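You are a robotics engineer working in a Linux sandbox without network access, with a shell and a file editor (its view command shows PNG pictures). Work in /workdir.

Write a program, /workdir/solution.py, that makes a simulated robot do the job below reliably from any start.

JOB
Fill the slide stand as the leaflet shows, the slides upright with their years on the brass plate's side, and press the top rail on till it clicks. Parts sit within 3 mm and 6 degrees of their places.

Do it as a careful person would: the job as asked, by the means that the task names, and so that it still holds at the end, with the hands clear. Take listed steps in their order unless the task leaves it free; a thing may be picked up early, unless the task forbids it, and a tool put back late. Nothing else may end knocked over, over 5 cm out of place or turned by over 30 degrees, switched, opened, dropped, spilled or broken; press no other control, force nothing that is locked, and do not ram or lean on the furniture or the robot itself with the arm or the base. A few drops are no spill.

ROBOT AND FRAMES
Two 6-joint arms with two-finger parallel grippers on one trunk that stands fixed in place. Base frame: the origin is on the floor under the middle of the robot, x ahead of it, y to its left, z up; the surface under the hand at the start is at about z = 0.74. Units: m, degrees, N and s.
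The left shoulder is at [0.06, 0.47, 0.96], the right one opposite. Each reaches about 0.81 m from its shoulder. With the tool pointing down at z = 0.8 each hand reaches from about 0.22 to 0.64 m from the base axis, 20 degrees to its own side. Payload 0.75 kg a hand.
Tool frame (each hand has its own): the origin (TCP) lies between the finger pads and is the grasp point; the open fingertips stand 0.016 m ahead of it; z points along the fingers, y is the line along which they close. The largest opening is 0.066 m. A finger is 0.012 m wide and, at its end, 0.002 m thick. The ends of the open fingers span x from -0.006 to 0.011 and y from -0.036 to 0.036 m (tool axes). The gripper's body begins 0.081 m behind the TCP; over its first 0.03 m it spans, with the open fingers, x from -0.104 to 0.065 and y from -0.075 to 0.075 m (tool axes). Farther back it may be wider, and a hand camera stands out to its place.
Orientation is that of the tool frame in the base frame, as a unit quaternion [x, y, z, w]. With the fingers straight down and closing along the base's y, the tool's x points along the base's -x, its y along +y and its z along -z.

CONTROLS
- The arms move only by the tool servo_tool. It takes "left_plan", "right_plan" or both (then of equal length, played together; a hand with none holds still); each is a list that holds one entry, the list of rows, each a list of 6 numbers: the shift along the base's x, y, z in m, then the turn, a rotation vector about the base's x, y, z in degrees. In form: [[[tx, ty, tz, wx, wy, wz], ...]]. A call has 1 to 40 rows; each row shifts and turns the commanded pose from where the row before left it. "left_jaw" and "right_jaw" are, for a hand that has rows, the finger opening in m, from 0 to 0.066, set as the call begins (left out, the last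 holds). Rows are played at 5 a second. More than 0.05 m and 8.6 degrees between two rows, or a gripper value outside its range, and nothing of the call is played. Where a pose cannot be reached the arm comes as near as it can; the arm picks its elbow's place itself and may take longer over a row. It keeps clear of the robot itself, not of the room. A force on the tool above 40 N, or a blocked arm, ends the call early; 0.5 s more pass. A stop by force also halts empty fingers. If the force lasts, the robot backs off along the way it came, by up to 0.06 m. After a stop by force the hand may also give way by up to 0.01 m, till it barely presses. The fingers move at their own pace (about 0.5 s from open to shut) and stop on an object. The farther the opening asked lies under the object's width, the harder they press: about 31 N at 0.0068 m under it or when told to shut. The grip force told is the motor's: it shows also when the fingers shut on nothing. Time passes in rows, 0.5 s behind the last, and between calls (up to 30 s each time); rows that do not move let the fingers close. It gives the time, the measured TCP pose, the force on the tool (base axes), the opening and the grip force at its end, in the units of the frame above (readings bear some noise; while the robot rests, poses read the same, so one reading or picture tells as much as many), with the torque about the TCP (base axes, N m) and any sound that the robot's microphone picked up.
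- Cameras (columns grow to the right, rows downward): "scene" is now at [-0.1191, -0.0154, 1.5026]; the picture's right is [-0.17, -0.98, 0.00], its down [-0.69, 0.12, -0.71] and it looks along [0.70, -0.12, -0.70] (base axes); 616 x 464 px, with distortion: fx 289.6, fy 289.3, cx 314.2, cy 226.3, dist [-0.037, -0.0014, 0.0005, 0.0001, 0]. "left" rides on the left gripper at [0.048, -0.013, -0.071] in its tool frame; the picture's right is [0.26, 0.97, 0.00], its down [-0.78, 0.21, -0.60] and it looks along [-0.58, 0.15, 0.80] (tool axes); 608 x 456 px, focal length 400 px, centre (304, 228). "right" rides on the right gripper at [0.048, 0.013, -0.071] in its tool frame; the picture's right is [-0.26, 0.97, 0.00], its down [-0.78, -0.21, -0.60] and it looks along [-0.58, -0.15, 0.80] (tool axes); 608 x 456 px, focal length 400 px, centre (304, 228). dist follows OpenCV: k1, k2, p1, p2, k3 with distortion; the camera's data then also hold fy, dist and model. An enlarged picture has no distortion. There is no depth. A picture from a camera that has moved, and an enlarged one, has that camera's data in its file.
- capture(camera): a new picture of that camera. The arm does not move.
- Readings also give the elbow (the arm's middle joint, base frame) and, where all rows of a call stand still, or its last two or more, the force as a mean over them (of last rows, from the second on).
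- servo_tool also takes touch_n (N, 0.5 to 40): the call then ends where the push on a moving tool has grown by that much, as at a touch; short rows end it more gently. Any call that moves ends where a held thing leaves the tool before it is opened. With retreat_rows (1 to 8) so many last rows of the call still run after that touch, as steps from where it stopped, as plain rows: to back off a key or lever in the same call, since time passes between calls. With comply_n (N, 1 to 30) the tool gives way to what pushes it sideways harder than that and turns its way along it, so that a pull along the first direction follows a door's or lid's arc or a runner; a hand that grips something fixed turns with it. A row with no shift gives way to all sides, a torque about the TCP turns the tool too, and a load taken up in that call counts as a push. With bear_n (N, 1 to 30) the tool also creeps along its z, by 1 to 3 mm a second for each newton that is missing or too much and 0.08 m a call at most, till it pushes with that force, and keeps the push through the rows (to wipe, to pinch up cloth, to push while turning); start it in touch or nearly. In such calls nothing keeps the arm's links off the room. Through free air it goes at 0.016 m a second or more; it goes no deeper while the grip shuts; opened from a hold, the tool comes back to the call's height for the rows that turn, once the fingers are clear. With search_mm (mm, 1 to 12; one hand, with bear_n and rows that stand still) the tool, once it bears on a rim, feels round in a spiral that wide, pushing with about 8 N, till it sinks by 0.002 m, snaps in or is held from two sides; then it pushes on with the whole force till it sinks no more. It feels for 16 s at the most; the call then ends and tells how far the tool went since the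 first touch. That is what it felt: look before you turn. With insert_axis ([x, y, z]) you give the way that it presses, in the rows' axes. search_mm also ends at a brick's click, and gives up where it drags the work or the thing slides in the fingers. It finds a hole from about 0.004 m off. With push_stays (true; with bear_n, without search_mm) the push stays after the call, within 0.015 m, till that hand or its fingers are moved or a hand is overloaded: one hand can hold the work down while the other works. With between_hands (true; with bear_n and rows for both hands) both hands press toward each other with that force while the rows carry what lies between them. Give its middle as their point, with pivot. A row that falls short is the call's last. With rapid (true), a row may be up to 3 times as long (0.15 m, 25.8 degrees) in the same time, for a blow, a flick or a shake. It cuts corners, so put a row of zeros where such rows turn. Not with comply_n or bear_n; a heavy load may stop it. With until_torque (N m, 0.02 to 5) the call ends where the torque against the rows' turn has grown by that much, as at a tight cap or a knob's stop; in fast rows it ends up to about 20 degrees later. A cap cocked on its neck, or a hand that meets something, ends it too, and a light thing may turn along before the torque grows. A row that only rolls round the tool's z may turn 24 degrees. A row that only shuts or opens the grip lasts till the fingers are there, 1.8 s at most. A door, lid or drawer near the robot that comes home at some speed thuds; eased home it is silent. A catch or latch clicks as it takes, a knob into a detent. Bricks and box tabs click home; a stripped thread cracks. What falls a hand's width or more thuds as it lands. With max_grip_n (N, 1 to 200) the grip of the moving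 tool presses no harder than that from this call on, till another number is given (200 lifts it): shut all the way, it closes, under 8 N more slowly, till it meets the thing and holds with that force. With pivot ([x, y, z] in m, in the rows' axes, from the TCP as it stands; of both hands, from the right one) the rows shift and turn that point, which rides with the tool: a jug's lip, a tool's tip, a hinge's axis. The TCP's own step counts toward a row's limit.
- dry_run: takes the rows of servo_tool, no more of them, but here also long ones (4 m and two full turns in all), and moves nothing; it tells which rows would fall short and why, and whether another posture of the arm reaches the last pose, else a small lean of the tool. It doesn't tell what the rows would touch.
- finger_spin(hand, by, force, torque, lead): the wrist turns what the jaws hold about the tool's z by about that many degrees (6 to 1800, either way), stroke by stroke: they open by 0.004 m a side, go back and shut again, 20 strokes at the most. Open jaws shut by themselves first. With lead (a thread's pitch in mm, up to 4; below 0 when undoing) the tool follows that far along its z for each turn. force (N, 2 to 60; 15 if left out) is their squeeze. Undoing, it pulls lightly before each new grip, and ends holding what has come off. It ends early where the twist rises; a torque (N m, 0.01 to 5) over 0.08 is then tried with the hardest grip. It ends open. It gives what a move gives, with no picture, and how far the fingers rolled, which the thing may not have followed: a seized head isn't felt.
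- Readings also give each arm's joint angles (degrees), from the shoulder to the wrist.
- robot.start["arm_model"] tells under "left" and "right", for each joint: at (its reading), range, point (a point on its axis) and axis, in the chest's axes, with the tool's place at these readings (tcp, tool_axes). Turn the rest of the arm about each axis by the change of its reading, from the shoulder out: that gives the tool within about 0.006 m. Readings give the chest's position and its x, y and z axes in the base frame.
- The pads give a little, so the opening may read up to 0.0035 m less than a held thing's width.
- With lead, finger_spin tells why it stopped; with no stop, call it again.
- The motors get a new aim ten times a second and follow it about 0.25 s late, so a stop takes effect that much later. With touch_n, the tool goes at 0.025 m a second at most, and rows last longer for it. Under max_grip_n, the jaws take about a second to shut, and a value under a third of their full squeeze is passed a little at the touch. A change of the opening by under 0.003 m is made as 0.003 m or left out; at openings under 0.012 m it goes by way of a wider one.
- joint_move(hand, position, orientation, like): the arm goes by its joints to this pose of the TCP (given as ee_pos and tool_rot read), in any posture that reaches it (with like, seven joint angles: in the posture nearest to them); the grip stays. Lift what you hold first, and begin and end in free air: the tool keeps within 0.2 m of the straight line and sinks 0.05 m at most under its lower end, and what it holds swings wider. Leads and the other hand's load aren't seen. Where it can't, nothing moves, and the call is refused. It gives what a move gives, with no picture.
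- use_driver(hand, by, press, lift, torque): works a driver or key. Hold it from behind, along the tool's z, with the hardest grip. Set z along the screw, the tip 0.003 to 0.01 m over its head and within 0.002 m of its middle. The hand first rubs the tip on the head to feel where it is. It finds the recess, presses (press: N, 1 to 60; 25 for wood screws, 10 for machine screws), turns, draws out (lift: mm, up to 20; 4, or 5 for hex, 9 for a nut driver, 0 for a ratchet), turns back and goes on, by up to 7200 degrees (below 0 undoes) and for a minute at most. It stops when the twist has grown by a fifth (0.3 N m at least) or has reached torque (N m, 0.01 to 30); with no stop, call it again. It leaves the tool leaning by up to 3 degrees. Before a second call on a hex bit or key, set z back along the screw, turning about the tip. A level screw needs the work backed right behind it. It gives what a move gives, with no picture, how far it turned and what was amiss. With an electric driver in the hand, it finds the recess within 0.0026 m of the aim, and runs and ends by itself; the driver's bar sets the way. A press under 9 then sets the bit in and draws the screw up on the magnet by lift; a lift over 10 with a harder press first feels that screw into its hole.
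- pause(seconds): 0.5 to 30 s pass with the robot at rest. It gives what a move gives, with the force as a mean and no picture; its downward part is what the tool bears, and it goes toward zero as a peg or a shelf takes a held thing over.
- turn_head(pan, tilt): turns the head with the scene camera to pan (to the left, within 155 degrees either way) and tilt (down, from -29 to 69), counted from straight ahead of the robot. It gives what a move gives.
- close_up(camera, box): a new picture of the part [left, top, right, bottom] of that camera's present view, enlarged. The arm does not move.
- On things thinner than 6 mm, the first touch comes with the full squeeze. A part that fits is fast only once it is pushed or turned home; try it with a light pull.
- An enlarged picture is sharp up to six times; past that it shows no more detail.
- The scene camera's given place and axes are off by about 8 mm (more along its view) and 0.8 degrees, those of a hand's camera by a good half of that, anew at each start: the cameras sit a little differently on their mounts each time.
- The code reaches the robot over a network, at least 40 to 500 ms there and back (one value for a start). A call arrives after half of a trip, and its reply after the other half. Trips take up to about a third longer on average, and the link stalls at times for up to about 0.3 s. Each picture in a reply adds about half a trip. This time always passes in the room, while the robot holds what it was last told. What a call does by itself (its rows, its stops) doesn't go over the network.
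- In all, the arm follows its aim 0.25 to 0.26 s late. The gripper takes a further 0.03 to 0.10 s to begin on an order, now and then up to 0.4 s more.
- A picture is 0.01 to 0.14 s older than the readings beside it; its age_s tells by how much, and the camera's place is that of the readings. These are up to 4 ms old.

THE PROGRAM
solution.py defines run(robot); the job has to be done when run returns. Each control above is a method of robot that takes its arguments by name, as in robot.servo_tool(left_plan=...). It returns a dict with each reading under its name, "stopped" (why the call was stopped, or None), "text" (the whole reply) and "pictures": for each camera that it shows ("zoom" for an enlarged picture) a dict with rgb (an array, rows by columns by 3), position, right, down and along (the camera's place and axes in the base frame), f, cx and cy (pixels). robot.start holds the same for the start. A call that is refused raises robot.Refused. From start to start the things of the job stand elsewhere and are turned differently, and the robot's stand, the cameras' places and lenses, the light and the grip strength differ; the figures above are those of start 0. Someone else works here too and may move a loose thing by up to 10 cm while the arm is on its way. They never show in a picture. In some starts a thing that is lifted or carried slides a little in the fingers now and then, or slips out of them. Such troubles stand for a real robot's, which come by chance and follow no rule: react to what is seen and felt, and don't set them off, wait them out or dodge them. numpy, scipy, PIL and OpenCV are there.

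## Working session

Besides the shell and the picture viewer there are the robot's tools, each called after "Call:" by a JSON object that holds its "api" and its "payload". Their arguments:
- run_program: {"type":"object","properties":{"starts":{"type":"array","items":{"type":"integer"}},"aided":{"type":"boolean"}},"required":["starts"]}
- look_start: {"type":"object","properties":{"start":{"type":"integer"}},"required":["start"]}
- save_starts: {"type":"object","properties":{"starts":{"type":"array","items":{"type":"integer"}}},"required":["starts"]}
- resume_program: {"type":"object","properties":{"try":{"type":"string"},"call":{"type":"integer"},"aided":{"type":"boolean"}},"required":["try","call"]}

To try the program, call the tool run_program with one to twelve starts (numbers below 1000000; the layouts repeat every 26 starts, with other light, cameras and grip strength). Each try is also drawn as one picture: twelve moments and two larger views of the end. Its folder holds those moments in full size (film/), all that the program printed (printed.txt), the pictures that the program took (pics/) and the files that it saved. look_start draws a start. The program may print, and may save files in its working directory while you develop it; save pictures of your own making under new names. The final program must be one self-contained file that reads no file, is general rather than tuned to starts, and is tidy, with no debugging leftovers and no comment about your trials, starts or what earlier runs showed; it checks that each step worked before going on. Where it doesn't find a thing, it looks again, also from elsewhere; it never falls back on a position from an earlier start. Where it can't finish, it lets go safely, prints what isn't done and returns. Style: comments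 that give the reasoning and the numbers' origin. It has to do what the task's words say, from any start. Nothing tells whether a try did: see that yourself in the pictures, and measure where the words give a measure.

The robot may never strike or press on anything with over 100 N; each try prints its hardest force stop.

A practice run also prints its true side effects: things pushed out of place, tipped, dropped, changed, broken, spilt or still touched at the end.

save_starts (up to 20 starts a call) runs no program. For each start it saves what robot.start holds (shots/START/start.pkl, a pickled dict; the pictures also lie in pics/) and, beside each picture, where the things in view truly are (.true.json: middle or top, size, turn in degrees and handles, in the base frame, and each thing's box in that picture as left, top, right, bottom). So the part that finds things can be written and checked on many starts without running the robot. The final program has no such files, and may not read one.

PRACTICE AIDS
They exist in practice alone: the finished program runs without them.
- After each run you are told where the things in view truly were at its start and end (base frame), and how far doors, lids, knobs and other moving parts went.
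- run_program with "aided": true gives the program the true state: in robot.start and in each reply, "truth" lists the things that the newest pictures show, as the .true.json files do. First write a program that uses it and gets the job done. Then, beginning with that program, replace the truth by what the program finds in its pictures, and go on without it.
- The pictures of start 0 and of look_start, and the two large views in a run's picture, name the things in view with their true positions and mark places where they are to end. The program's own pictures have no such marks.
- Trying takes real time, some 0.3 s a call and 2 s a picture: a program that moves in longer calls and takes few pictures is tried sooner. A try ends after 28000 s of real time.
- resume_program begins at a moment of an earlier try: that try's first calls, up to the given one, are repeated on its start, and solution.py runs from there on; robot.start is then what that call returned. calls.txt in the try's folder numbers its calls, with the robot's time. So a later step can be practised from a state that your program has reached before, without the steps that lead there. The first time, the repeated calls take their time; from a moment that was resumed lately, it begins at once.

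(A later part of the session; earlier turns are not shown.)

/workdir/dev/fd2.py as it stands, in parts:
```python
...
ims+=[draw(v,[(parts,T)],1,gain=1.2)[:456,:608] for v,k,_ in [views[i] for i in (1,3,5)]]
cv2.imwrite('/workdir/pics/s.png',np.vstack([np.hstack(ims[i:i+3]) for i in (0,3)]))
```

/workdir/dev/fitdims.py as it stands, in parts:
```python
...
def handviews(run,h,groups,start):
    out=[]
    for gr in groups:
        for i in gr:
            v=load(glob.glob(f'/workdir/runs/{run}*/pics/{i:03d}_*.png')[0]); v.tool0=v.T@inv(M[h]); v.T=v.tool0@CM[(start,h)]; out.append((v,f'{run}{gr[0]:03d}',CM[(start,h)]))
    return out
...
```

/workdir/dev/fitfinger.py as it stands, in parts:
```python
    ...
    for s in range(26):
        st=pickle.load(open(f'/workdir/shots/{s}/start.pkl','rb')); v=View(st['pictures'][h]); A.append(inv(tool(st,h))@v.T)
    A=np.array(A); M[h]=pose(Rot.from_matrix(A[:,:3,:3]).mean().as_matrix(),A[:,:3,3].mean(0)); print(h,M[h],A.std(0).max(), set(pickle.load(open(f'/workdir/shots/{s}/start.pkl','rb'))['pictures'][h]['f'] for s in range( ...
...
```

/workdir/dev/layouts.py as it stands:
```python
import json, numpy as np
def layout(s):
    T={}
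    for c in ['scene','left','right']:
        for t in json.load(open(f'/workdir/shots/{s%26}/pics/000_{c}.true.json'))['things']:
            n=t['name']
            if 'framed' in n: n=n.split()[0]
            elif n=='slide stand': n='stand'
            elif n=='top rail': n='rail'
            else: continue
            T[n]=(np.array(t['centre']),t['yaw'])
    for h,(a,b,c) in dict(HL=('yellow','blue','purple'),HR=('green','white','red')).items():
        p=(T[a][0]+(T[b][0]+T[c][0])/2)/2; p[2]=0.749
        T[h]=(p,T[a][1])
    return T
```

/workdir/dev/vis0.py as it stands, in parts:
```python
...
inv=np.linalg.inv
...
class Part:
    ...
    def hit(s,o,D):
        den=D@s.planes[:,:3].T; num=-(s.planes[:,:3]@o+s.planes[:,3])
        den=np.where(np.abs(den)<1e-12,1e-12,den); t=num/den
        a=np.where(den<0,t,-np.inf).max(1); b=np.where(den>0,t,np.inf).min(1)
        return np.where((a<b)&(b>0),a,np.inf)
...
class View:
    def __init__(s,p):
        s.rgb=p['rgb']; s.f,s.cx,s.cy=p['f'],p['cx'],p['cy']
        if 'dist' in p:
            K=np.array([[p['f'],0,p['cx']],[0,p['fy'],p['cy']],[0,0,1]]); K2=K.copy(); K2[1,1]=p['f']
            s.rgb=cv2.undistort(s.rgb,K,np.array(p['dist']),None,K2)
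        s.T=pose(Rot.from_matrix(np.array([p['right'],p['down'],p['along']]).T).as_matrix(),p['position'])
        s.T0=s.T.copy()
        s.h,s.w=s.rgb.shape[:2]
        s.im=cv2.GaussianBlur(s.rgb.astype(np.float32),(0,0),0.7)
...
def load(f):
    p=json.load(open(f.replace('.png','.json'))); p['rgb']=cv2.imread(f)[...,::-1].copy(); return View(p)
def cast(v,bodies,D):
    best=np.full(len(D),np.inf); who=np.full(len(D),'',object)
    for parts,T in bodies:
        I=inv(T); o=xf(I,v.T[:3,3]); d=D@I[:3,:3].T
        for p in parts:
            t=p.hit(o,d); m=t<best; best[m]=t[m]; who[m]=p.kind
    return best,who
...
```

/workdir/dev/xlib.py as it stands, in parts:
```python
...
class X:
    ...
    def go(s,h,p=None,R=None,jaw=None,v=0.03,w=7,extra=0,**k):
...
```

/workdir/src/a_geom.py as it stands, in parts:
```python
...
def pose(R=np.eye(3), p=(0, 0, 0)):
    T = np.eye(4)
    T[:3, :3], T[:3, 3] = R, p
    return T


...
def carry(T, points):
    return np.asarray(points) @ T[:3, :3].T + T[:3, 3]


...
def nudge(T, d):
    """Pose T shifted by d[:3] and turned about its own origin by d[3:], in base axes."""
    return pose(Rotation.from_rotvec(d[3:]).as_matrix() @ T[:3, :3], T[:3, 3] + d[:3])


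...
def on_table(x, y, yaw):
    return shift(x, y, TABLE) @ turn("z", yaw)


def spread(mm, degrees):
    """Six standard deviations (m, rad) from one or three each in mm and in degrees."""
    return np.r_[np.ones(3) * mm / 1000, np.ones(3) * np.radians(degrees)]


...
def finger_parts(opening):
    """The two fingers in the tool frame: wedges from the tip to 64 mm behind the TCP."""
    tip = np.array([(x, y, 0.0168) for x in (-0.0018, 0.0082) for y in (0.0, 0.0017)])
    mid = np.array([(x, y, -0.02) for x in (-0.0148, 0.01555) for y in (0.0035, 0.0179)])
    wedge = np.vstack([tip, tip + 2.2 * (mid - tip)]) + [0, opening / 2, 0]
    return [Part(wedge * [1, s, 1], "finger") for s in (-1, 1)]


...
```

```bash
cd /workdir/src; cat > b_vis.py <<'EOF'


class Thing:
    """Something on the table or in a hand, and where it is believed to be."""

    def __init__(self, name, parts, T):
        self.name, self.parts, self.T = name, parts, T


# --------------------------------------------------------------------------------------
# Seeing: the outline of a model is laid over the picture and pulled onto its edges
# --------------------------------------------------------------------------------------
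# Hue of each frame as (log R/G, log B/G) against the white table, from enlarged pictures.
HUE = {"red": (0.95, -0.15), "yellow": (0.22, -1.35), "blue": (-0.35, 0.5),
       "green": (-0.5, -0.45), "purple": (0.32, 0.55), "white": (0.0, 0.0)}


def colour_cast(rgb):
    """The camera's hue for white, from a picture whose brighter half is mostly table."""
    log = np.log(rgb.reshape(-1, 3)[::7] + 6.0)
    light = log.mean(1)
    bright = log[light >= np.percentile(light, 60)]
    return np.median(bright - bright[:, 1:2], axis=0)


class View:
    """One picture, without distortion, and the pose T of its camera."""

    def __init__(self, picture, cast, T=None):
        rgb, self.f = picture["rgb"], picture["f"]
        self.centre = np.array([picture["cx"], picture["cy"]]) - 0.5    # in array indices
        if picture.get("dist") is not None:
            K = np.array([[self.f, 0, picture["cx"]], [0, picture["fy"], picture["cy"]], [0, 0, 1]])
            square = K.copy()
            square[1, 1] = self.f
            rgb = cv2.undistort(rgb, K, np.asarray(picture["dist"], float), None, square)
        self.T = camera_pose(picture) if T is None else T
        self.size = np.array(rgb.shape[1::-1])
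        self.rgb = cv2.GaussianBlur(rgb.astype(np.float32), (0, 0), 0.7)
        log = np.log(cv2.GaussianBlur(self.rgb, (0, 0), 0.7) + 6) - cast.astype(np.float32)
        self.light = log.mean(2)
        self.hue = log[..., [0, 2]] - log[..., 1:2]
        self.free = np.ones(rgb.shape[:2], np.uint8)                    # 0 where hidden
        self.likeness_of, self.edges_of = {}, {}

    def project(self, points):
        c = carry(inv(self.T), points)
        return c[..., :2] / np.maximum(c[..., 2:], 1e-3) * self.f + self.centre

    def rays(self, pixels):
        flat = (np.asarray(pixels, float) - self.centre) / self.f
        return np.concatenate([flat, np.ones_like(flat[..., :1])], -1) @ self.T[:3, :3].T

    def hide(self, thing, margin=4):
        """Rules out the pixels that a thing in front of all others covers."""
        for part in thing.parts:
            hull = cv2.convexHull(self.project(carry(thing.T, part.corners)).clip(-9e3, 9e3).astype(np.int32))
            cv2.fillConvexPoly(self.free, hull, 0)
            cv2.polylines(self.free, [hull], True, 0, 2 * margin)
        self.edges_of = {}

    def at(self, image, pixels):
        """The image's values at pixels (any shape, ending in column, row)."""
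        p = np.asarray(pixels, np.float32).reshape(len(pixels), -1, 2)
        out = cv2.remap(image, p[..., 0], p[..., 1], cv2.INTER_LINEAR, borderMode=cv2.BORDER_REPLICATE)
        return out.reshape(np.shape(pixels)[:-1] + image.shape[2:])

    def shows(self, pixels):
        inside = ((pixels > 3) & (pixels < self.size - 4)).all(-1)
        p = np.where(inside[..., None], pixels, 0).round().astype(int)
        return inside & (self.free[p[..., 1], p[..., 0]] > 0)

    def likeness(self, stuff):
        """An image that is higher on that stuff than around it, by 1 or more at a clear edge."""
        if stuff not in self.likeness_of:
            if stuff in ("black", "finger"):
                image = -self.light / 0.35
            elif stuff == "wood":
                image = (self.hue[..., 0] - self.hue[..., 1]) / 0.25
            else:
                image = -np.minimum(norm(self.hue - np.float32(HUE[stuff]), axis=2), 0.7) / 0.25
                if stuff == "white":
                    image = image + self.light / 0.7
            self.likeness_of[stuff] = image.astype(np.float32)
        return self.likeness_of[stuff]

    def edge_map(self, stuff, direction):
        """At a third of the size: how much each place speaks for (up to 0.65) or against
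        (-0.35) an outline of that stuff which faces in one of 16 directions; 0 if hidden."""
        if (stuff, direction) not in self.edges_of:
            w, h = self.size // 3
            small = cv2.resize(self.likeness(stuff)[:3 * h, :3 * w], (w, h), interpolation=cv2.INTER_AREA)
            gx, gy = (cv2.Sobel(small, -1, a, 1 - a) / 4 for a in (1, 0))
            steep = np.hypot(gx, gy) + 1e-6
            angle = direction * np.pi / 8
            facing = np.clip(-(gx * np.cos(angle) + gy * np.sin(angle)) / steep, 0, 1).astype(np.float32)
            free = cv2.erode(self.free, np.ones((5, 5)))[1:3 * h:3, 1:3 * w:3]
            votes = cv2.GaussianBlur(cv2.dilate(np.minimum(steep, 1) * facing ** 8 * free, None), (3, 3), 0)
            self.edges_of[stuff, direction] = np.pad((votes - 0.35) * free, 2 * SEARCH).astype(np.float32)
        return self.edges_of[stuff, direction]


SEARCH = 45     # thirds of pixels: 7 degrees and 15 mm at 0.15 m make some 130 pixels at worst


def camera_pose(picture):
    axes = np.array([picture["right"], picture["down"], picture["along"]], float).T
    return pose(Rotation.from_matrix(axes).as_matrix(), picture["position"])


def first_hit(view, things, rays):
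    """Per ray from the camera: how many ray lengths to the first part, and that part's stuff."""
    best, stuff = np.full(len(rays), np.inf), np.full(len(rays), "", "U8")
    for thing in things:
        back = inv(thing.T)
        origin, local = carry(back, view.T[:3, 3]), rays @ back[:3, :3].T
        for part in thing.parts:
            t = part.hit(origin, local)
            stuff[t < best] = part.stuff
            best = np.minimum(best, t)
    return best, stuff


def outline(view, things, others=(), step=5.0, border=0):
    """Points on the visible outline of things, every few pixels: their places, the picture
    directions that lead out of the thing there, and their stuff."""
    places, normals, stuffs = [np.zeros((0, 3))], [np.zeros((0, 2))], []
    for thing in things:
        to_camera = inv(view.T) @ thing.T
        eye = inv(to_camera)[:3, 3]
        for part in thing.parts:
            front = part.planes[:, :3] @ eye + part.planes[:, 3] > 0
            corners = carry(to_camera, part.corners)
            for a, b, f, g in part.edges[front[part.edges[:, 2]] != front[part.edges[:, 3]]]:
                A, B = sorted((corners[a], corners[b]), key=lambda c: c[2])
                if B[2] < 0.031:
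                    continue
                if A[2] < 0.03:
                    A = A + (B - A) * (0.03 - A[2]) / (B[2] - A[2])
                run = (B[:2] / B[2] - A[:2] / A[2]) * view.f
                n = min(int(norm(run) / step + 0.3), 400)
                if n:
                    s = (np.arange(n)[:, None] + 0.5) / n
                    places.append(A + (B - A) * s * A[2] / (s * A[2] + (1 - s) * B[2]))
                    across = np.cross(A, B)
                    out = -np.sign(across @ corners.mean(0)) * across[:2] / norm(across[:2])
                    normals.append(np.tile(out, (n, 1)))
                    stuffs += [part.stuff] * n
    places, normals, stuffs = carry(view.T, np.vstack(places)), np.vstack(normals), np.array(stuffs, "U8")
    pixels = view.project(places)
    keep = ((pixels > -border) & (pixels < view.size + border)).all(1)
    places, normals, stuffs, pixels = places[keep], normals[keep], stuffs[keep], pixels[keep]
    scene, rays = [*things, *others], places - view.T[:3, 3]
    keep = first_hit(view, scene, rays)[0] > 1 - 0.0005 / norm(rays, axis=1)
    for beside in (1, 3):       # black on black, or wood on wood, makes no edge
        keep &= first_hit(view, scene, view.rays(pixels + beside * normals))[1] != stuffs
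    return places[keep], normals[keep], stuffs[keep]


def edge_offsets(view, pixels, normals, stuffs, reach):
    """How many pixels along its normal the best edge lies from each point (nan for none)."""
    s = np.arange(-reach - 2, reach + 2.1, 0.5)
    line = pixels[:, None] + s[:, None] * normals[:, None]
    along = normals[:, None, ::-1] * [1.5, -1.5]
    colour = sum(view.at(view.rgb, line + k * along) for k in (-1, 0, 1)) / 3
    step = norm(colour[:, 4:] - colour[:, :-4], axis=2)
    drop = np.zeros_like(step)
    for stuff in set(stuffs):
        like = view.at(view.likeness(stuff), line[stuffs == stuff])
        drop[stuffs == stuff] = like[:, :-4] - like[:, 4:]
    drop[stuffs == "white"] = np.maximum(drop[stuffs == "white"], 0.2)      # may be darker than the table
    s, line = s[2:-2], line[:, 2:-2]
    merit = np.minimum(drop, 1.5) * np.exp(-0.5 * (s / reach) ** 2) * (step > 6) * (drop > 0.12) * view.shows(line)
    merit[:, 1:-1] *= (step[:, 1:-1] >= step[:, 2:]) & (step[:, 1:-1] >= step[:, :-2])
    k = merit[:, 1:-1].argmax(1) + 1
    a, b, c = (step[np.arange(len(k)), k + i] for i in (-1, 0, 1))
    offset = s[k] + 0.25 * (a - c) / np.minimum(a - 2 * b + c, -1e-6)       # top of the parabola
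    return np.where(merit[np.arange(len(k)), k] > 0, offset, np.nan)


class Fit:
    """A rigid motion that brings things onto their edges in one or more views. The motion is
    reckoned in `frame`, where `sigma` says how far each of its six parts is expected to go."""

    def __init__(self, views, things, others, frame, sigma, start=np.zeros(6)):
        self.views, self.things, self.others = views, things, others
        self.frame, self.sigma, self.d = frame, sigma, np.array(start)
        self.points = self.agree = 0
        self.information = np.diag(sigma ** -2.0)

    @property
    def motion(self):
        return self.frame @ nudge(np.eye(4), self.d) @ inv(self.frame)

    @property
    def share(self):
        return self.agree / max(self.points, 1)

    @property
    def score(self):
        return self.agree - 0.4 * self.points - 1.5 * np.sum((self.d / self.sigma) ** 2)

    def good(self, share=0.6, points=30):
        return self.share >= share and self.agree >= points

    def refine(self, reaches=(6, 4, 3, 2, 2)):
        for reach in reaches:
            moved = [Thing(t.name, t.parts, self.motion @ t.T) for t in self.things]
            rows, offsets, self.points = [np.zeros((0, 6))], [np.zeros(0)], 0
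            for view in self.views:
                places, normals, stuffs = outline(view, moved, self.others)
                pixels = view.project(places)
                shown = view.shows(pixels)
                if shown.any():
                    places, normals, pixels = places[shown], normals[shown], pixels[shown]
                    offsets.append(edge_offsets(view, pixels, normals, stuffs[shown], reach))
                    # pixels along the normal per metre of shift, and per radian of turn
                    depth = carry(inv(view.T), places)[:, 2:]
                    pull = np.c_[normals * view.f, -np.sum(normals * (pixels - view.centre), 1)] / depth
                    pull = pull @ view.T[:3, :3].T @ self.frame[:3, :3]
                    rows.append(np.c_[pull, np.cross(carry(inv(self.frame), places) - self.d[:3], pull)])
                    self.points += len(places)
            J, r = np.vstack(rows), np.concatenate(offsets)
            J, r = J[np.isfinite(r)], r[np.isfinite(r)]
            step = np.zeros(6)
            for width in (reach, reach / 2, reach / 3, reach / 4):      # stray edges count less and less
                weight = 1 / (1 + ((r - J @ step) / width) ** 2) ** 2 / (reach / 2) ** 2
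                self.information = J.T @ (J * weight[:, None]) + np.diag(self.sigma ** -2.0)
                step = np.linalg.solve(self.information, J.T @ (weight * r) - self.d / self.sigma ** 2)
            self.d = gap(nudge(nudge(np.eye(4), self.d), step), np.eye(4))
            self.agree = int(np.sum(np.abs(r - J @ step) < 1.0))
        return self


def fit_near(views, things, others, frame, sigma):
    return Fit(views, things, others, frame, sigma).refine()


def fit_wide(view, things, others, frame, sigma, guesses=60):
    """Like fit_near, for things that may be far from where they are expected: outlines for
    many likely motions are slid over the picture, and the best matches are refined."""
    tried = [Fit([view], things, others, frame, sigma)]
    places, normals, stuffs = outline(view, things, others, step=7.0, border=60)
    if len(places) > 5:
        pick = np.linspace(0, len(places) - 1, min(len(places), 170)).astype(int)
        places, normals, stuffs = places[pick], normals[pick], stuffs[pick]
        maps = [view.edge_map(s, int(round(np.arctan2(n[1], n[0]) * 8 / np.pi)) % 16) for s, n in zip(stuffs, normals)]
        near = view.shows(view.project(places))
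        middle = places[near if near.sum() > 5 else slice(None)].mean(0)

        def seen(d, points):
            return view.project(carry(frame @ nudge(np.eye(4), d) @ inv(frame), points))

        # The likeliest motion for a given shift of the middle in the picture.
        J = np.array([seen(1e-4 * e, middle) - seen(np.zeros(6), middle) for e in np.eye(6)]).T * 1e4
        scatter = inv(J * sigma ** 2 @ J.T + np.eye(2))
        explain = (J * sigma ** 2).T @ scatter
        slid = 3.0 * (np.indices((2 * SEARCH + 1,) * 2)[::-1].transpose(1, 2, 0) - SEARCH)
        unlikely = np.einsum("yxi,ij,yxj->yx", slid, scatter, slid)
        limit = np.array(maps[0].shape[::-1]) - 2 * SEARCH - 1
        rng, found = np.random.default_rng(0), []
        for k in range(guesses):
            # Later guesses stay close to the best ones so far.
            around = sorted(found, key=lambda f: -f[0])[k % 4][1] if k >= guesses // 2 else np.zeros(6)
            d = rng.normal(size=6) * sigma * (0 if k == 0 else 0.5 if k >= guesses // 2 else 1)
            d = around + d - explain @ (J @ d)
            cells = ((seen(d, places) - 1) / 3).round().astype(int) + SEARCH
            votes = -0.7 * np.einsum("yxi,ij,yxj->yx", slid + J @ d, scatter, slid + J @ d) if k else -0.7 * unlikely
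            for image, (x, y) in zip(maps, cells):
                if 0 <= x <= limit[0] and 0 <= y <= limit[1]:
                    votes = votes + image[y:y + 2 * SEARCH + 1, x:x + 2 * SEARCH + 1]
            best = np.unravel_index(votes.argmax(), votes.shape)
            found.append((votes[best], d + explain @ slid[best]))
        for _, d in sorted(found, key=lambda f: -f[0]):
            if len(tried) < 5 and all(np.abs(seen(d, places) - seen(t.d, places)).max() > 9 for t in tried[1:]):
                tried.append(Fit([view], things, others, frame, sigma, d))
    return max((fit.refine((10, 7, 4, 3)) for fit in tried), key=lambda fit: fit.score).refine((3, 2, 2))
EOF
cat > /workdir/dev/dv.py <<'EOF'
import json,glob,pickle,time,sys
for _f in sorted(glob.glob('/workdir/src/[a-y]_*.py')): exec(compile(open(_f).read(),_f,'exec'))
from layouts import layout
np.set_printoptions(precision=4,suppress=True,linewidth=170)
def pic(f):
    p=json.load(open(f.replace('.png','.json'))); p['rgb']=cv2.imread(f)[...,::-1].copy(); return p
def rp(run,i): return pic(glob.glob(f'/workdir/runs/{run}*/pics/{i:03d}_*.png')[0])
def start(s): return pickle.load(open(f'/workdir/shots/{s}/start.pkl','rb'))
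def mmdeg(d): return np.r_[d[:3]*1e3,np.degrees(d[3:])].round(2)
def overlay(v,things,others=(),gain=1.3):
    im=(255*(v.rgb/255.)**(1/gain)).astype(np.uint8)[...,::-1].copy()
    P,N,S=outline(v,things,others,step=3.0); U=v.project(P)
    for u in U[v.shows(U)].round().astype(int): im[u[1],u[0]]=(0,255,0)
    return im[:456,:608]
def grid(ims,c=3,s=1,out='/workdir/pics/s.png'):
    ims=[cv2.resize(i,None,fx=s,fy=s,interpolation=cv2.INTER_AREA) if s!=1 else i for i in ims]
    while len(ims)%c: ims.append(np.zeros_like(ims[0]))
    cv2.imwrite(out,np.vstack([np.hstack(ims[i:i+c]) for i in range(0,len(ims),c)]))
EOF
cat > /workdir/dev/t1.py <<'EOF'
from dv import *
gf,CM=pickle.load(open('finger.pkl','rb')); M=pickle.load(open('mount.pkl','rb'))
E=[]
for s in range(26):
    st=start(s); L=layout(s)
    for h,cols,H in (('left',('blue','purple','yellow'),'HL'),('right',('white','red','green'),'HR')):
        p=st['pictures'][h]; cast=colour_cast(p['rgb'])
        v=View(p,cast,M[h]); F=Thing('f',finger_parts(.066),np.eye(4))
        tips=carry(np.eye(4),[(0,0,-.02)])
        f=fit_wide(v,[Thing('f',finger_parts(.066,1.0) if 0 else finger_parts(.066),np.eye(4))],[],M[h],spread(3.5,.25))
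        mount=inv(f.motion)@M[h]
        tool=camera_pose(p)@inv(M[h])
        v=View(p,cast,tool@mount); v.hide(Thing('f',finger_parts(.066),tool))
        Th=on_table(*L[H][0][:2],L[H][1]); th=[Thing('h',HOLDER,Th)]+[Thing(c,SLIDE[c],Th@S) for c,S in zip(cols,SEATS)]
        th+=[Thing('s',STAND,on_table(*L['stand'][0][:2],L['stand'][1]))]
        t=time.time(); g=fit_wide(v,th,[],tool,spread(7,3.5)); t=time.time()-t
        err=gap(inv(g.motion)@tool,tool)
        print(s,h,'mount',mmdeg(gap(mount,CM[s,h]))[:3],f'{f.share:.2f} {f.points} | {g.share:.2f} {g.points}',mmdeg(err),round(t,1))
EOF
cd /workdir/dev; time python3 t1.py
```

```text
0 left mount [-0.32  0.15 -0.14] 0.97 201 | 0.74 262 [ 3.92 10.25  5.56  3.24  2.42  1.1 ] 0.9
0 right mount [-0.13  0.07  0.02] 0.90 197 | 0.91 298 [ 1.6  -5.22  0.69 -0.9   2.25 -1.31] 1.0
1 left mount [0.15 0.13 0.16] 0.97 196 | 0.75 210 [-4.08 -1.38 -0.58 -0.78  0.42  1.31] 1.0
1 right mount [ 2.03  1.68 -3.38] 0.50 201 | 0.87 247 [ 2.59 -5.21 -7.97  0.92  0.22  1.64] 1.1
2 left mount [-0.17  0.83 -0.24] 0.96 201 | 0.69 185 [ 0.96  2.54 -0.75 -4.6   1.15  1.27] 0.9
2 right mount [-0.06  0.03  0.08] 0.86 196 | 0.54 284 [-0.39 -2.29 -5.93 -1.7  -6.68 -0.1 ] 1.0
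3 left mount [-0.12  0.02  0.05] 0.98 210 | 0.88 164 [-3.37 -1.48  2.11 -1.57  0.36  2.6 ] 0.5
3 right mount [ 0.02 -0.23  0.01] 0.98 202 | 0.80 395 [-7.37  4.31  5.7   4.63  3.24 -2.27] 1.1
4 left mount [ 0.02 -0.03  0.04] 0.94 205 | 0.86 254 [ 0.66 -2.54  1.13  2.58 -3.29 -2.98] 0.9
4 right mount [-0.22 -0.11  0.02] 0.93 206 | 0.88 290 [-1.57  0.84 -1.4  -0.86 -3.2   0.85] 1.0
5 left mount [ 0.19 -0.01  0.22] 0.87 199 | 0.93 234 [-0.11  1.06 -1.34  2.13 -2.29 -1.56] 1.0
5 right mount [0.17 0.01 0.19] 0.90 199 | 0.82 236 [ 5.53 -5.63 -0.64 -5.82 -5.71  0.92] 1.0
6 left mount [-0.45  0.67  1.11] 0.91 192 | 0.61 304 [ 2.95  3.37  2.68 -0.09 -0.79 -1.38] 1.0
6 right mount [ 0.03 -0.18  0.04] 0.97 204 | 0.92 300 [-3.91  1.93 -0.13  2.63  0.8   2.21] 1.1
7 left mount [-1.01  1.11  2.97] 0.88 190 | 0.90 254 [-3.74 -2.36 -1.91 -1.72  0.42  3.47] 1.0
7 right mount [ 2.    2.68 -6.8 ] 0.94 205 | 0.90 296 [ 0.85 -8.04  2.98  1.29  4.53  1.74] 1.1
8 left mount [ 0.06 -0.53  0.21] 1.00 201 | 0.86 227 [-2.4  -1.38  3.42 -1.49  3.51  5.39] 0.9
8 right mount [-0.17  0.05  0.1 ] 0.89 193 | 0.86 257 [ 3.76 -1.98 -0.82 -4.18 -3.35 -1.27] 1.0
9 left mount [-0.35  0.26 -0.22] 0.99 199 | 0.86 174 [-1.92  2.21  3.66 -1.56  2.69 -0.33] 0.9
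9 right mount [ 0.05 -0.21  0.05] 0.96 199 | 0.79 433 [ 7.15 -1.69  3.16 -3.84 -2.14 -0.17] 1.1
10 left mount [-0.13  0.01 -0.04] 1.00 206 | 0.89 163 [-2.5  -1.35  0.04 -0.07 -0.32  1.64] 0.8
10 right mount [-0.28 -0.07 -0.07] 0.94 202 | 0.89 421 [-3.    2.49  1.43  1.13  0.18  1.1 ] 1.1
11 left mount [ 0.2  -0.11  0.3 ] 0.82 194 | 0.88 257 [-2.76  0.9   1.53 -2.65  0.62 -1.93] 0.9
11 right mount [-0.13  0.15  0.07] 0.98 198 | 0.91 297 [-2.38  5.42  0.44  0.13 -3.57  3.45] 1.1
12 left mount [-0.06  0.16  0.05] 0.91 193 | 0.87 364 [3.46 3.9  3.01 1.09 1.29 2.15] 1.0
12 right mount [-0.14 -0.5  -0.12] 0.99 204 | 0.83 342 [-0.28  0.4   0.6  -0.09  0.12 -0.19] 1.0
13 left mount [-0.03  0.14  0.06] 0.97 192 | 0.78 220 [-1.48 -5.98 -0.88 -1.15 -1.39  3.45] 0.8
13 right mount [-0.23 -0.17 -0.08] 0.95 210 | 0.89 296 [-3.17 -0.09 -1.51  1.18  1.98  2.89] 1.0
14 left mount [-0.1   0.01 -0.01] 0.94 198 | 0.87 243 [-5.01 -8.9  -1.03 -1.54 -2.63  3.71] 1.0
14 right mount [ 0.09 -0.2   0.12] 0.99 190 | 0.81 334 [-2.32 -2.27  2.12  1.57  1.58  1.35] 1.0
15 left mount [0.24 0.44 0.12] 0.96 194 | 0.83 280 [-2.48 -0.03  1.   -1.02  0.43  0.88] 1.0
15 right mount [ 0.03 -0.39 -0.01] 0.88 198 | 0.86 221 [-3.43 -2.55  1.59  2.64  2.16 -1.58] 1.1
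16 left mount [-0.15  0.1  -0.02] 0.98 193 | 0.82 123 [-0.38 -0.23  2.42 -1.74  1.7  -0.85] 0.8
16 right mount [-1.42 -1.36  3.66] 0.96 183 | 0.83 238 [ 3.79 -5.29 -0.1  -1.29 -0.14 -1.45] 0.9
17 left mount [ 0.17 -0.22  0.27] 0.98 179 | 0.86 398 [-2.13  2.82  3.96 -1.67  2.55 -0.6 ] 1.0
17 right mount [-0.42 -0.68 -0.15] 0.87 191 | 0.90 314 [-1.98 -5.55  2.41  0.25  3.29  2.37] 1.0
18 left mount [-3.64  1.63 10.67] 0.87 190 | 0.83 231 [-7.04 -3.07  4.28 -3.98  2.3   3.81] 1.0
18 right mount [ 0.71  1.23 -2.61] 0.86 201 | 0.86 269 [-1.19  1.51  1.49 -0.54 -3.55  4.24] 1.0
19 left mount [-0.27  0.03 -0.09] 0.92 203 | 0.00 0 [ 0.  0. -0.  0. -0. -0.] 0.1
19 right mount [0.05 0.13 1.04] 0.93 197 | 0.94 291 [-0.23 -2.11  0.68 -0.71  1.03 -2.66] 1.0
20 left mount [0.04 0.19 0.08] 0.98 192 | 0.89 241 [ 0.13 -0.39 -0.63 -0.19 -1.    0.07] 1.0
20 right mount [ 1.11  2.2  -5.04] 0.86 207 | 0.92 275 [ 0.66 -6.07  2.44 -1.11  1.65 -0.65] 1.0
21 left mount [-3.32  0.74 11.14] 0.94 187 | 0.53 242 [-1.85 -8.82 -6.94  1.82 -1.83 -2.37] 0.9
21 right mount [-0.08  0.24  0.16] 0.91 195 | 0.82 283 [-3.75  5.17  3.86  3.23  0.32  0.76] 1.0
22 left mount [0.25 0.08 0.18] 0.95 199 | 0.89 172 [-0.19  5.1   2.84  0.83  1.84 -1.05] 0.9
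22 right mount [0.04 0.39 0.23] 0.99 204 | 0.80 277 [-3.09 -6.78 -0.21  0.1   1.    0.52] 1.0
23 left mount [ 0.17 -0.49  0.35] 0.84 202 | 0.76 269 [-2.85  2.15  2.39  1.28  2.18 -3.14] 1.0
23 right mount [ 6.34 -1.97 -1.13] 0.87 197 | 0.84 364 [-3.05  6.43 -0.23  1.13 -2.02  0.37] 1.2
24 left mount [-0.17 -0.04 -0.03] 0.93 200 | 0.89 233 [ 2.88  1.23 -1.36  5.13 -3.31 -4.81] 1.0
24 right mount [-4.61 -4.48  3.36] 0.95 197 | 0.86 321 [ 1.47 -1.24  0.07 -2.37 -2.9   2.91] 1.1
25 left mount [-0.3  -0.2   0.11] 0.90 196 | 0.80 214 [-1.56  3.97  0.8  -0.14  0.7  -0.82] 1.0
25 right mount [-0.    0.16  0.16] 0.97 198 | 0.86 380 [-1.89 -1.15  1.28  0.63  0.82  1.6 ] 1.1
real	1m11.065s
user	1m10.583s
sys	0m0.371s
```

```bash
cd /workdir; ls; ls src dev runs; cat src/a_geom.py
```

```text
dev
pics
runs
shots
solution.py
src
start0
dev:
colours.py
dv.py
e1.py
e2.py
fd2.py
finger.pkl
fitdims.py
fitfinger.py
kin0.py
layouts.py
mount.pkl
sheet.py
t1.py
vis0.py
xlib.py

runs:
002_start1
004_start0
004_start8
005_start3
006_start3

src:
a_geom.py
b_vis.py
import itertools

import cv2
import numpy as np
from scipy.spatial import ConvexHull
from scipy.spatial.transform import Rotation

# --------------------------------------------------------------------------------------
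# Poses (4 x 4 matrices, metres)
# --------------------------------------------------------------------------------------
inv = np.linalg.inv
norm = np.linalg.norm
UP = np.array([0.0, 0.0, 1.0])
DOWN = np.diag([-1.0, 1.0, -1.0])       # tool axes with the fingers straight down


def pose(R=np.eye(3), p=(0, 0, 0)):
    T = np.eye(4)
    T[:3, :3], T[:3, 3] = R, p
    return T


def shift(x=0.0, y=0.0, z=0.0):
    return pose(p=(x, y, z))


def turn(axis, degrees):
    c, s = np.cos(np.radians(degrees)), np.sin(np.radians(degrees))
    i, j = {"x": (1, 2), "y": (2, 0), "z": (0, 1)}[axis]
    T = np.eye(4)
    T[i, i], T[i, j], T[j, i], T[j, j] = c, -s, s, c
    return T


def carry(T, points):
    return np.asarray(points) @ T[:3, :3].T + T[:3, 3]


def gap(A, B):
    """The shift (m) and turn (rad), in base axes, that take pose B to pose A."""
    return np.r_[A[:3, 3] - B[:3, 3], Rotation.from_matrix(A[:3, :3] @ B[:3, :3].T).as_rotvec()]


def nudge(T, d):
    """Pose T shifted by d[:3] and turned about its own origin by d[3:], in base axes."""
    return pose(Rotation.from_rotvec(d[3:]).as_matrix() @ T[:3, :3], T[:3, 3] + d[:3])


def yaw_of(T):
    return np.degrees(np.arctan2(T[1, 0], T[0, 0]))


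def lean_of(T):
    return np.degrees(np.arccos(np.clip(T[2, 2], -1, 1)))


def wrap(degrees):
    return (degrees + 180) % 360 - 180


def on_table(x, y, yaw):
    return shift(x, y, TABLE) @ turn("z", yaw)


def spread(mm, degrees):
    """Six standard deviations (m, rad) from one or three each in mm and in degrees."""
    return np.r_[np.ones(3) * mm / 1000, np.ones(3) * np.radians(degrees)]


# --------------------------------------------------------------------------------------
# The things, as unions of convex parts. Sizes were measured in enlarged pictures.
# --------------------------------------------------------------------------------------
TABLE = 0.74
BASE_TOP = 0.0217       # stand: top of the wooden base; origin under its middle, x along the
POST_TOP = 0.132        # row of posts, the brass plate on the -y side
PITCH = 0.0592          # from post to post
SIDE = 0.05             # slide: a square 3 mm thick; origin in its middle, the year on -y
RAIL_TOP = 0.019        # rail: 200 x 21 mm, origin under its middle, open side down
RAIL_SKIRT = 0.008      # so far the rail comes down over the posts


class Part:
    """A convex solid with its faces (planes) and edges (two corners, two faces)."""

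    def __init__(self, corners, stuff):
        self.corners, self.stuff = np.array(corners, float), stuff
        hull = ConvexHull(self.corners)
        planes, face = [], []
        for eq in hull.equations:
            same = [i for i, q in enumerate(planes) if np.abs(eq - q).max() < 1e-6]
            face.append(same[0] if same else len(planes))
            if not same:
                planes.append(eq)
        self.planes = np.array(planes)
        self.edges = np.array([[*np.delete(tri, k), face[i], face[near[k]]]
                               for i, (tri, near) in enumerate(zip(hull.simplices, hull.neighbors))
                               for k in range(3) if near[k] > i and face[near[k]] != face[i]])

    def hit(self, origin, rays):
        """How many ray lengths it is to the part, per ray (inf for a miss)."""
        slope = rays @ self.planes[:, :3].T
        slope[np.abs(slope) < 1e-12] = 1e-12
        t = -(self.planes[:, :3] @ origin + self.planes[:, 3]) / slope
        enter = np.where(slope < 0, t, -np.inf).max(1)
        leave = np.where(slope > 0, t, np.inf).min(1)
        return np.where((enter < leave) & (leave > 0), enter, np.inf)


def block(x, y, z, stuff, radius=0.0):
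    """A box of half sizes x and y between the heights z; bevels stand in for rounded edges."""
    cuts = radius * 0.586 * (1 - np.eye(3)) if radius else [(0, 0, 0)]
    y = y if isinstance(y, tuple) else (-y, y)
    return Part([(sx * (x - c[0]), Y - sy * c[1], Z - sz * c[2]) for sx in (-1, 1)
                 for sy, Y in zip((-1, 1), y) for sz, Z in zip((-1, 1), z) for c in cuts], stuff)


def stand_parts():
    parts = [block(0.12, 0.0448, (0.001, BASE_TOP), "wood", 0.0032)]
    for x in PITCH * np.array([-1.5, -0.5, 0.5, 1.5]):
        # An H in section: two cheeks 4 mm apart that flare to 8.4 mm, and a tapered web.
        cheek = [(0.002, BASE_TOP), (0.006, BASE_TOP), (0.006, POST_TOP), (0.0042, POST_TOP),
                 (0.002, POST_TOP - 0.0057)]
        web = [(0.0039, BASE_TOP), (0.0039, POST_TOP - 0.004), (0.0018, POST_TOP)]
        for s in (-1, 1):
            parts.append(Part([(x + a, s * y, z) for a in (-0.0069, 0.0069) for y, z in cheek], "black"))
        parts.append(Part([(x + s * w, y, z) for s in (-1, 1) for y in (-0.002, 0.002) for w, z in web], "black"))
    return parts


def finger_parts(opening):
    """The two fingers in the tool frame: wedges from the tip to 64 mm behind the TCP."""
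    tip = np.array([(x, y, 0.0168) for x in (-0.0018, 0.0082) for y in (0.0, 0.0017)])
    mid = np.array([(x, y, -0.02) for x in (-0.0148, 0.01555) for y in (0.0035, 0.0179)])
    wedge = np.vstack([tip, tip + 2.2 * (mid - tip)]) + [0, opening / 2, 0]
    return [Part(wedge * [1, s, 1], "finger") for s in (-1, 1)]


STAND = stand_parts()
RAIL = [block(0.1, 0.0103, (RAIL_SKIRT, RAIL_TOP), "black", 0.0012), block(0.1, 0.0103, (0, RAIL_SKIRT), "black")]
HOLDER = [block(0.072, y, (0.008, 0.018), "wood") for y in ((-0.06, -0.037), (-0.033, 0.033), (0.037, 0.06))]
HOLDER.append(block(0.072, 0.06, (0, 0.008), "wood"))
SEATS = [shift(x, y, 0.008 + SIDE / 2) for x, y in ((-0.038, -0.035), (0.038, -0.035), (0, 0.035))]
COLOURS = ("red", "yellow", "blue", "green", "white", "purple")
SLIDE = {c: [block(SIDE / 2, 0.0015, (-SIDE / 2, SIDE / 2), c)] for c in COLOURS}
```

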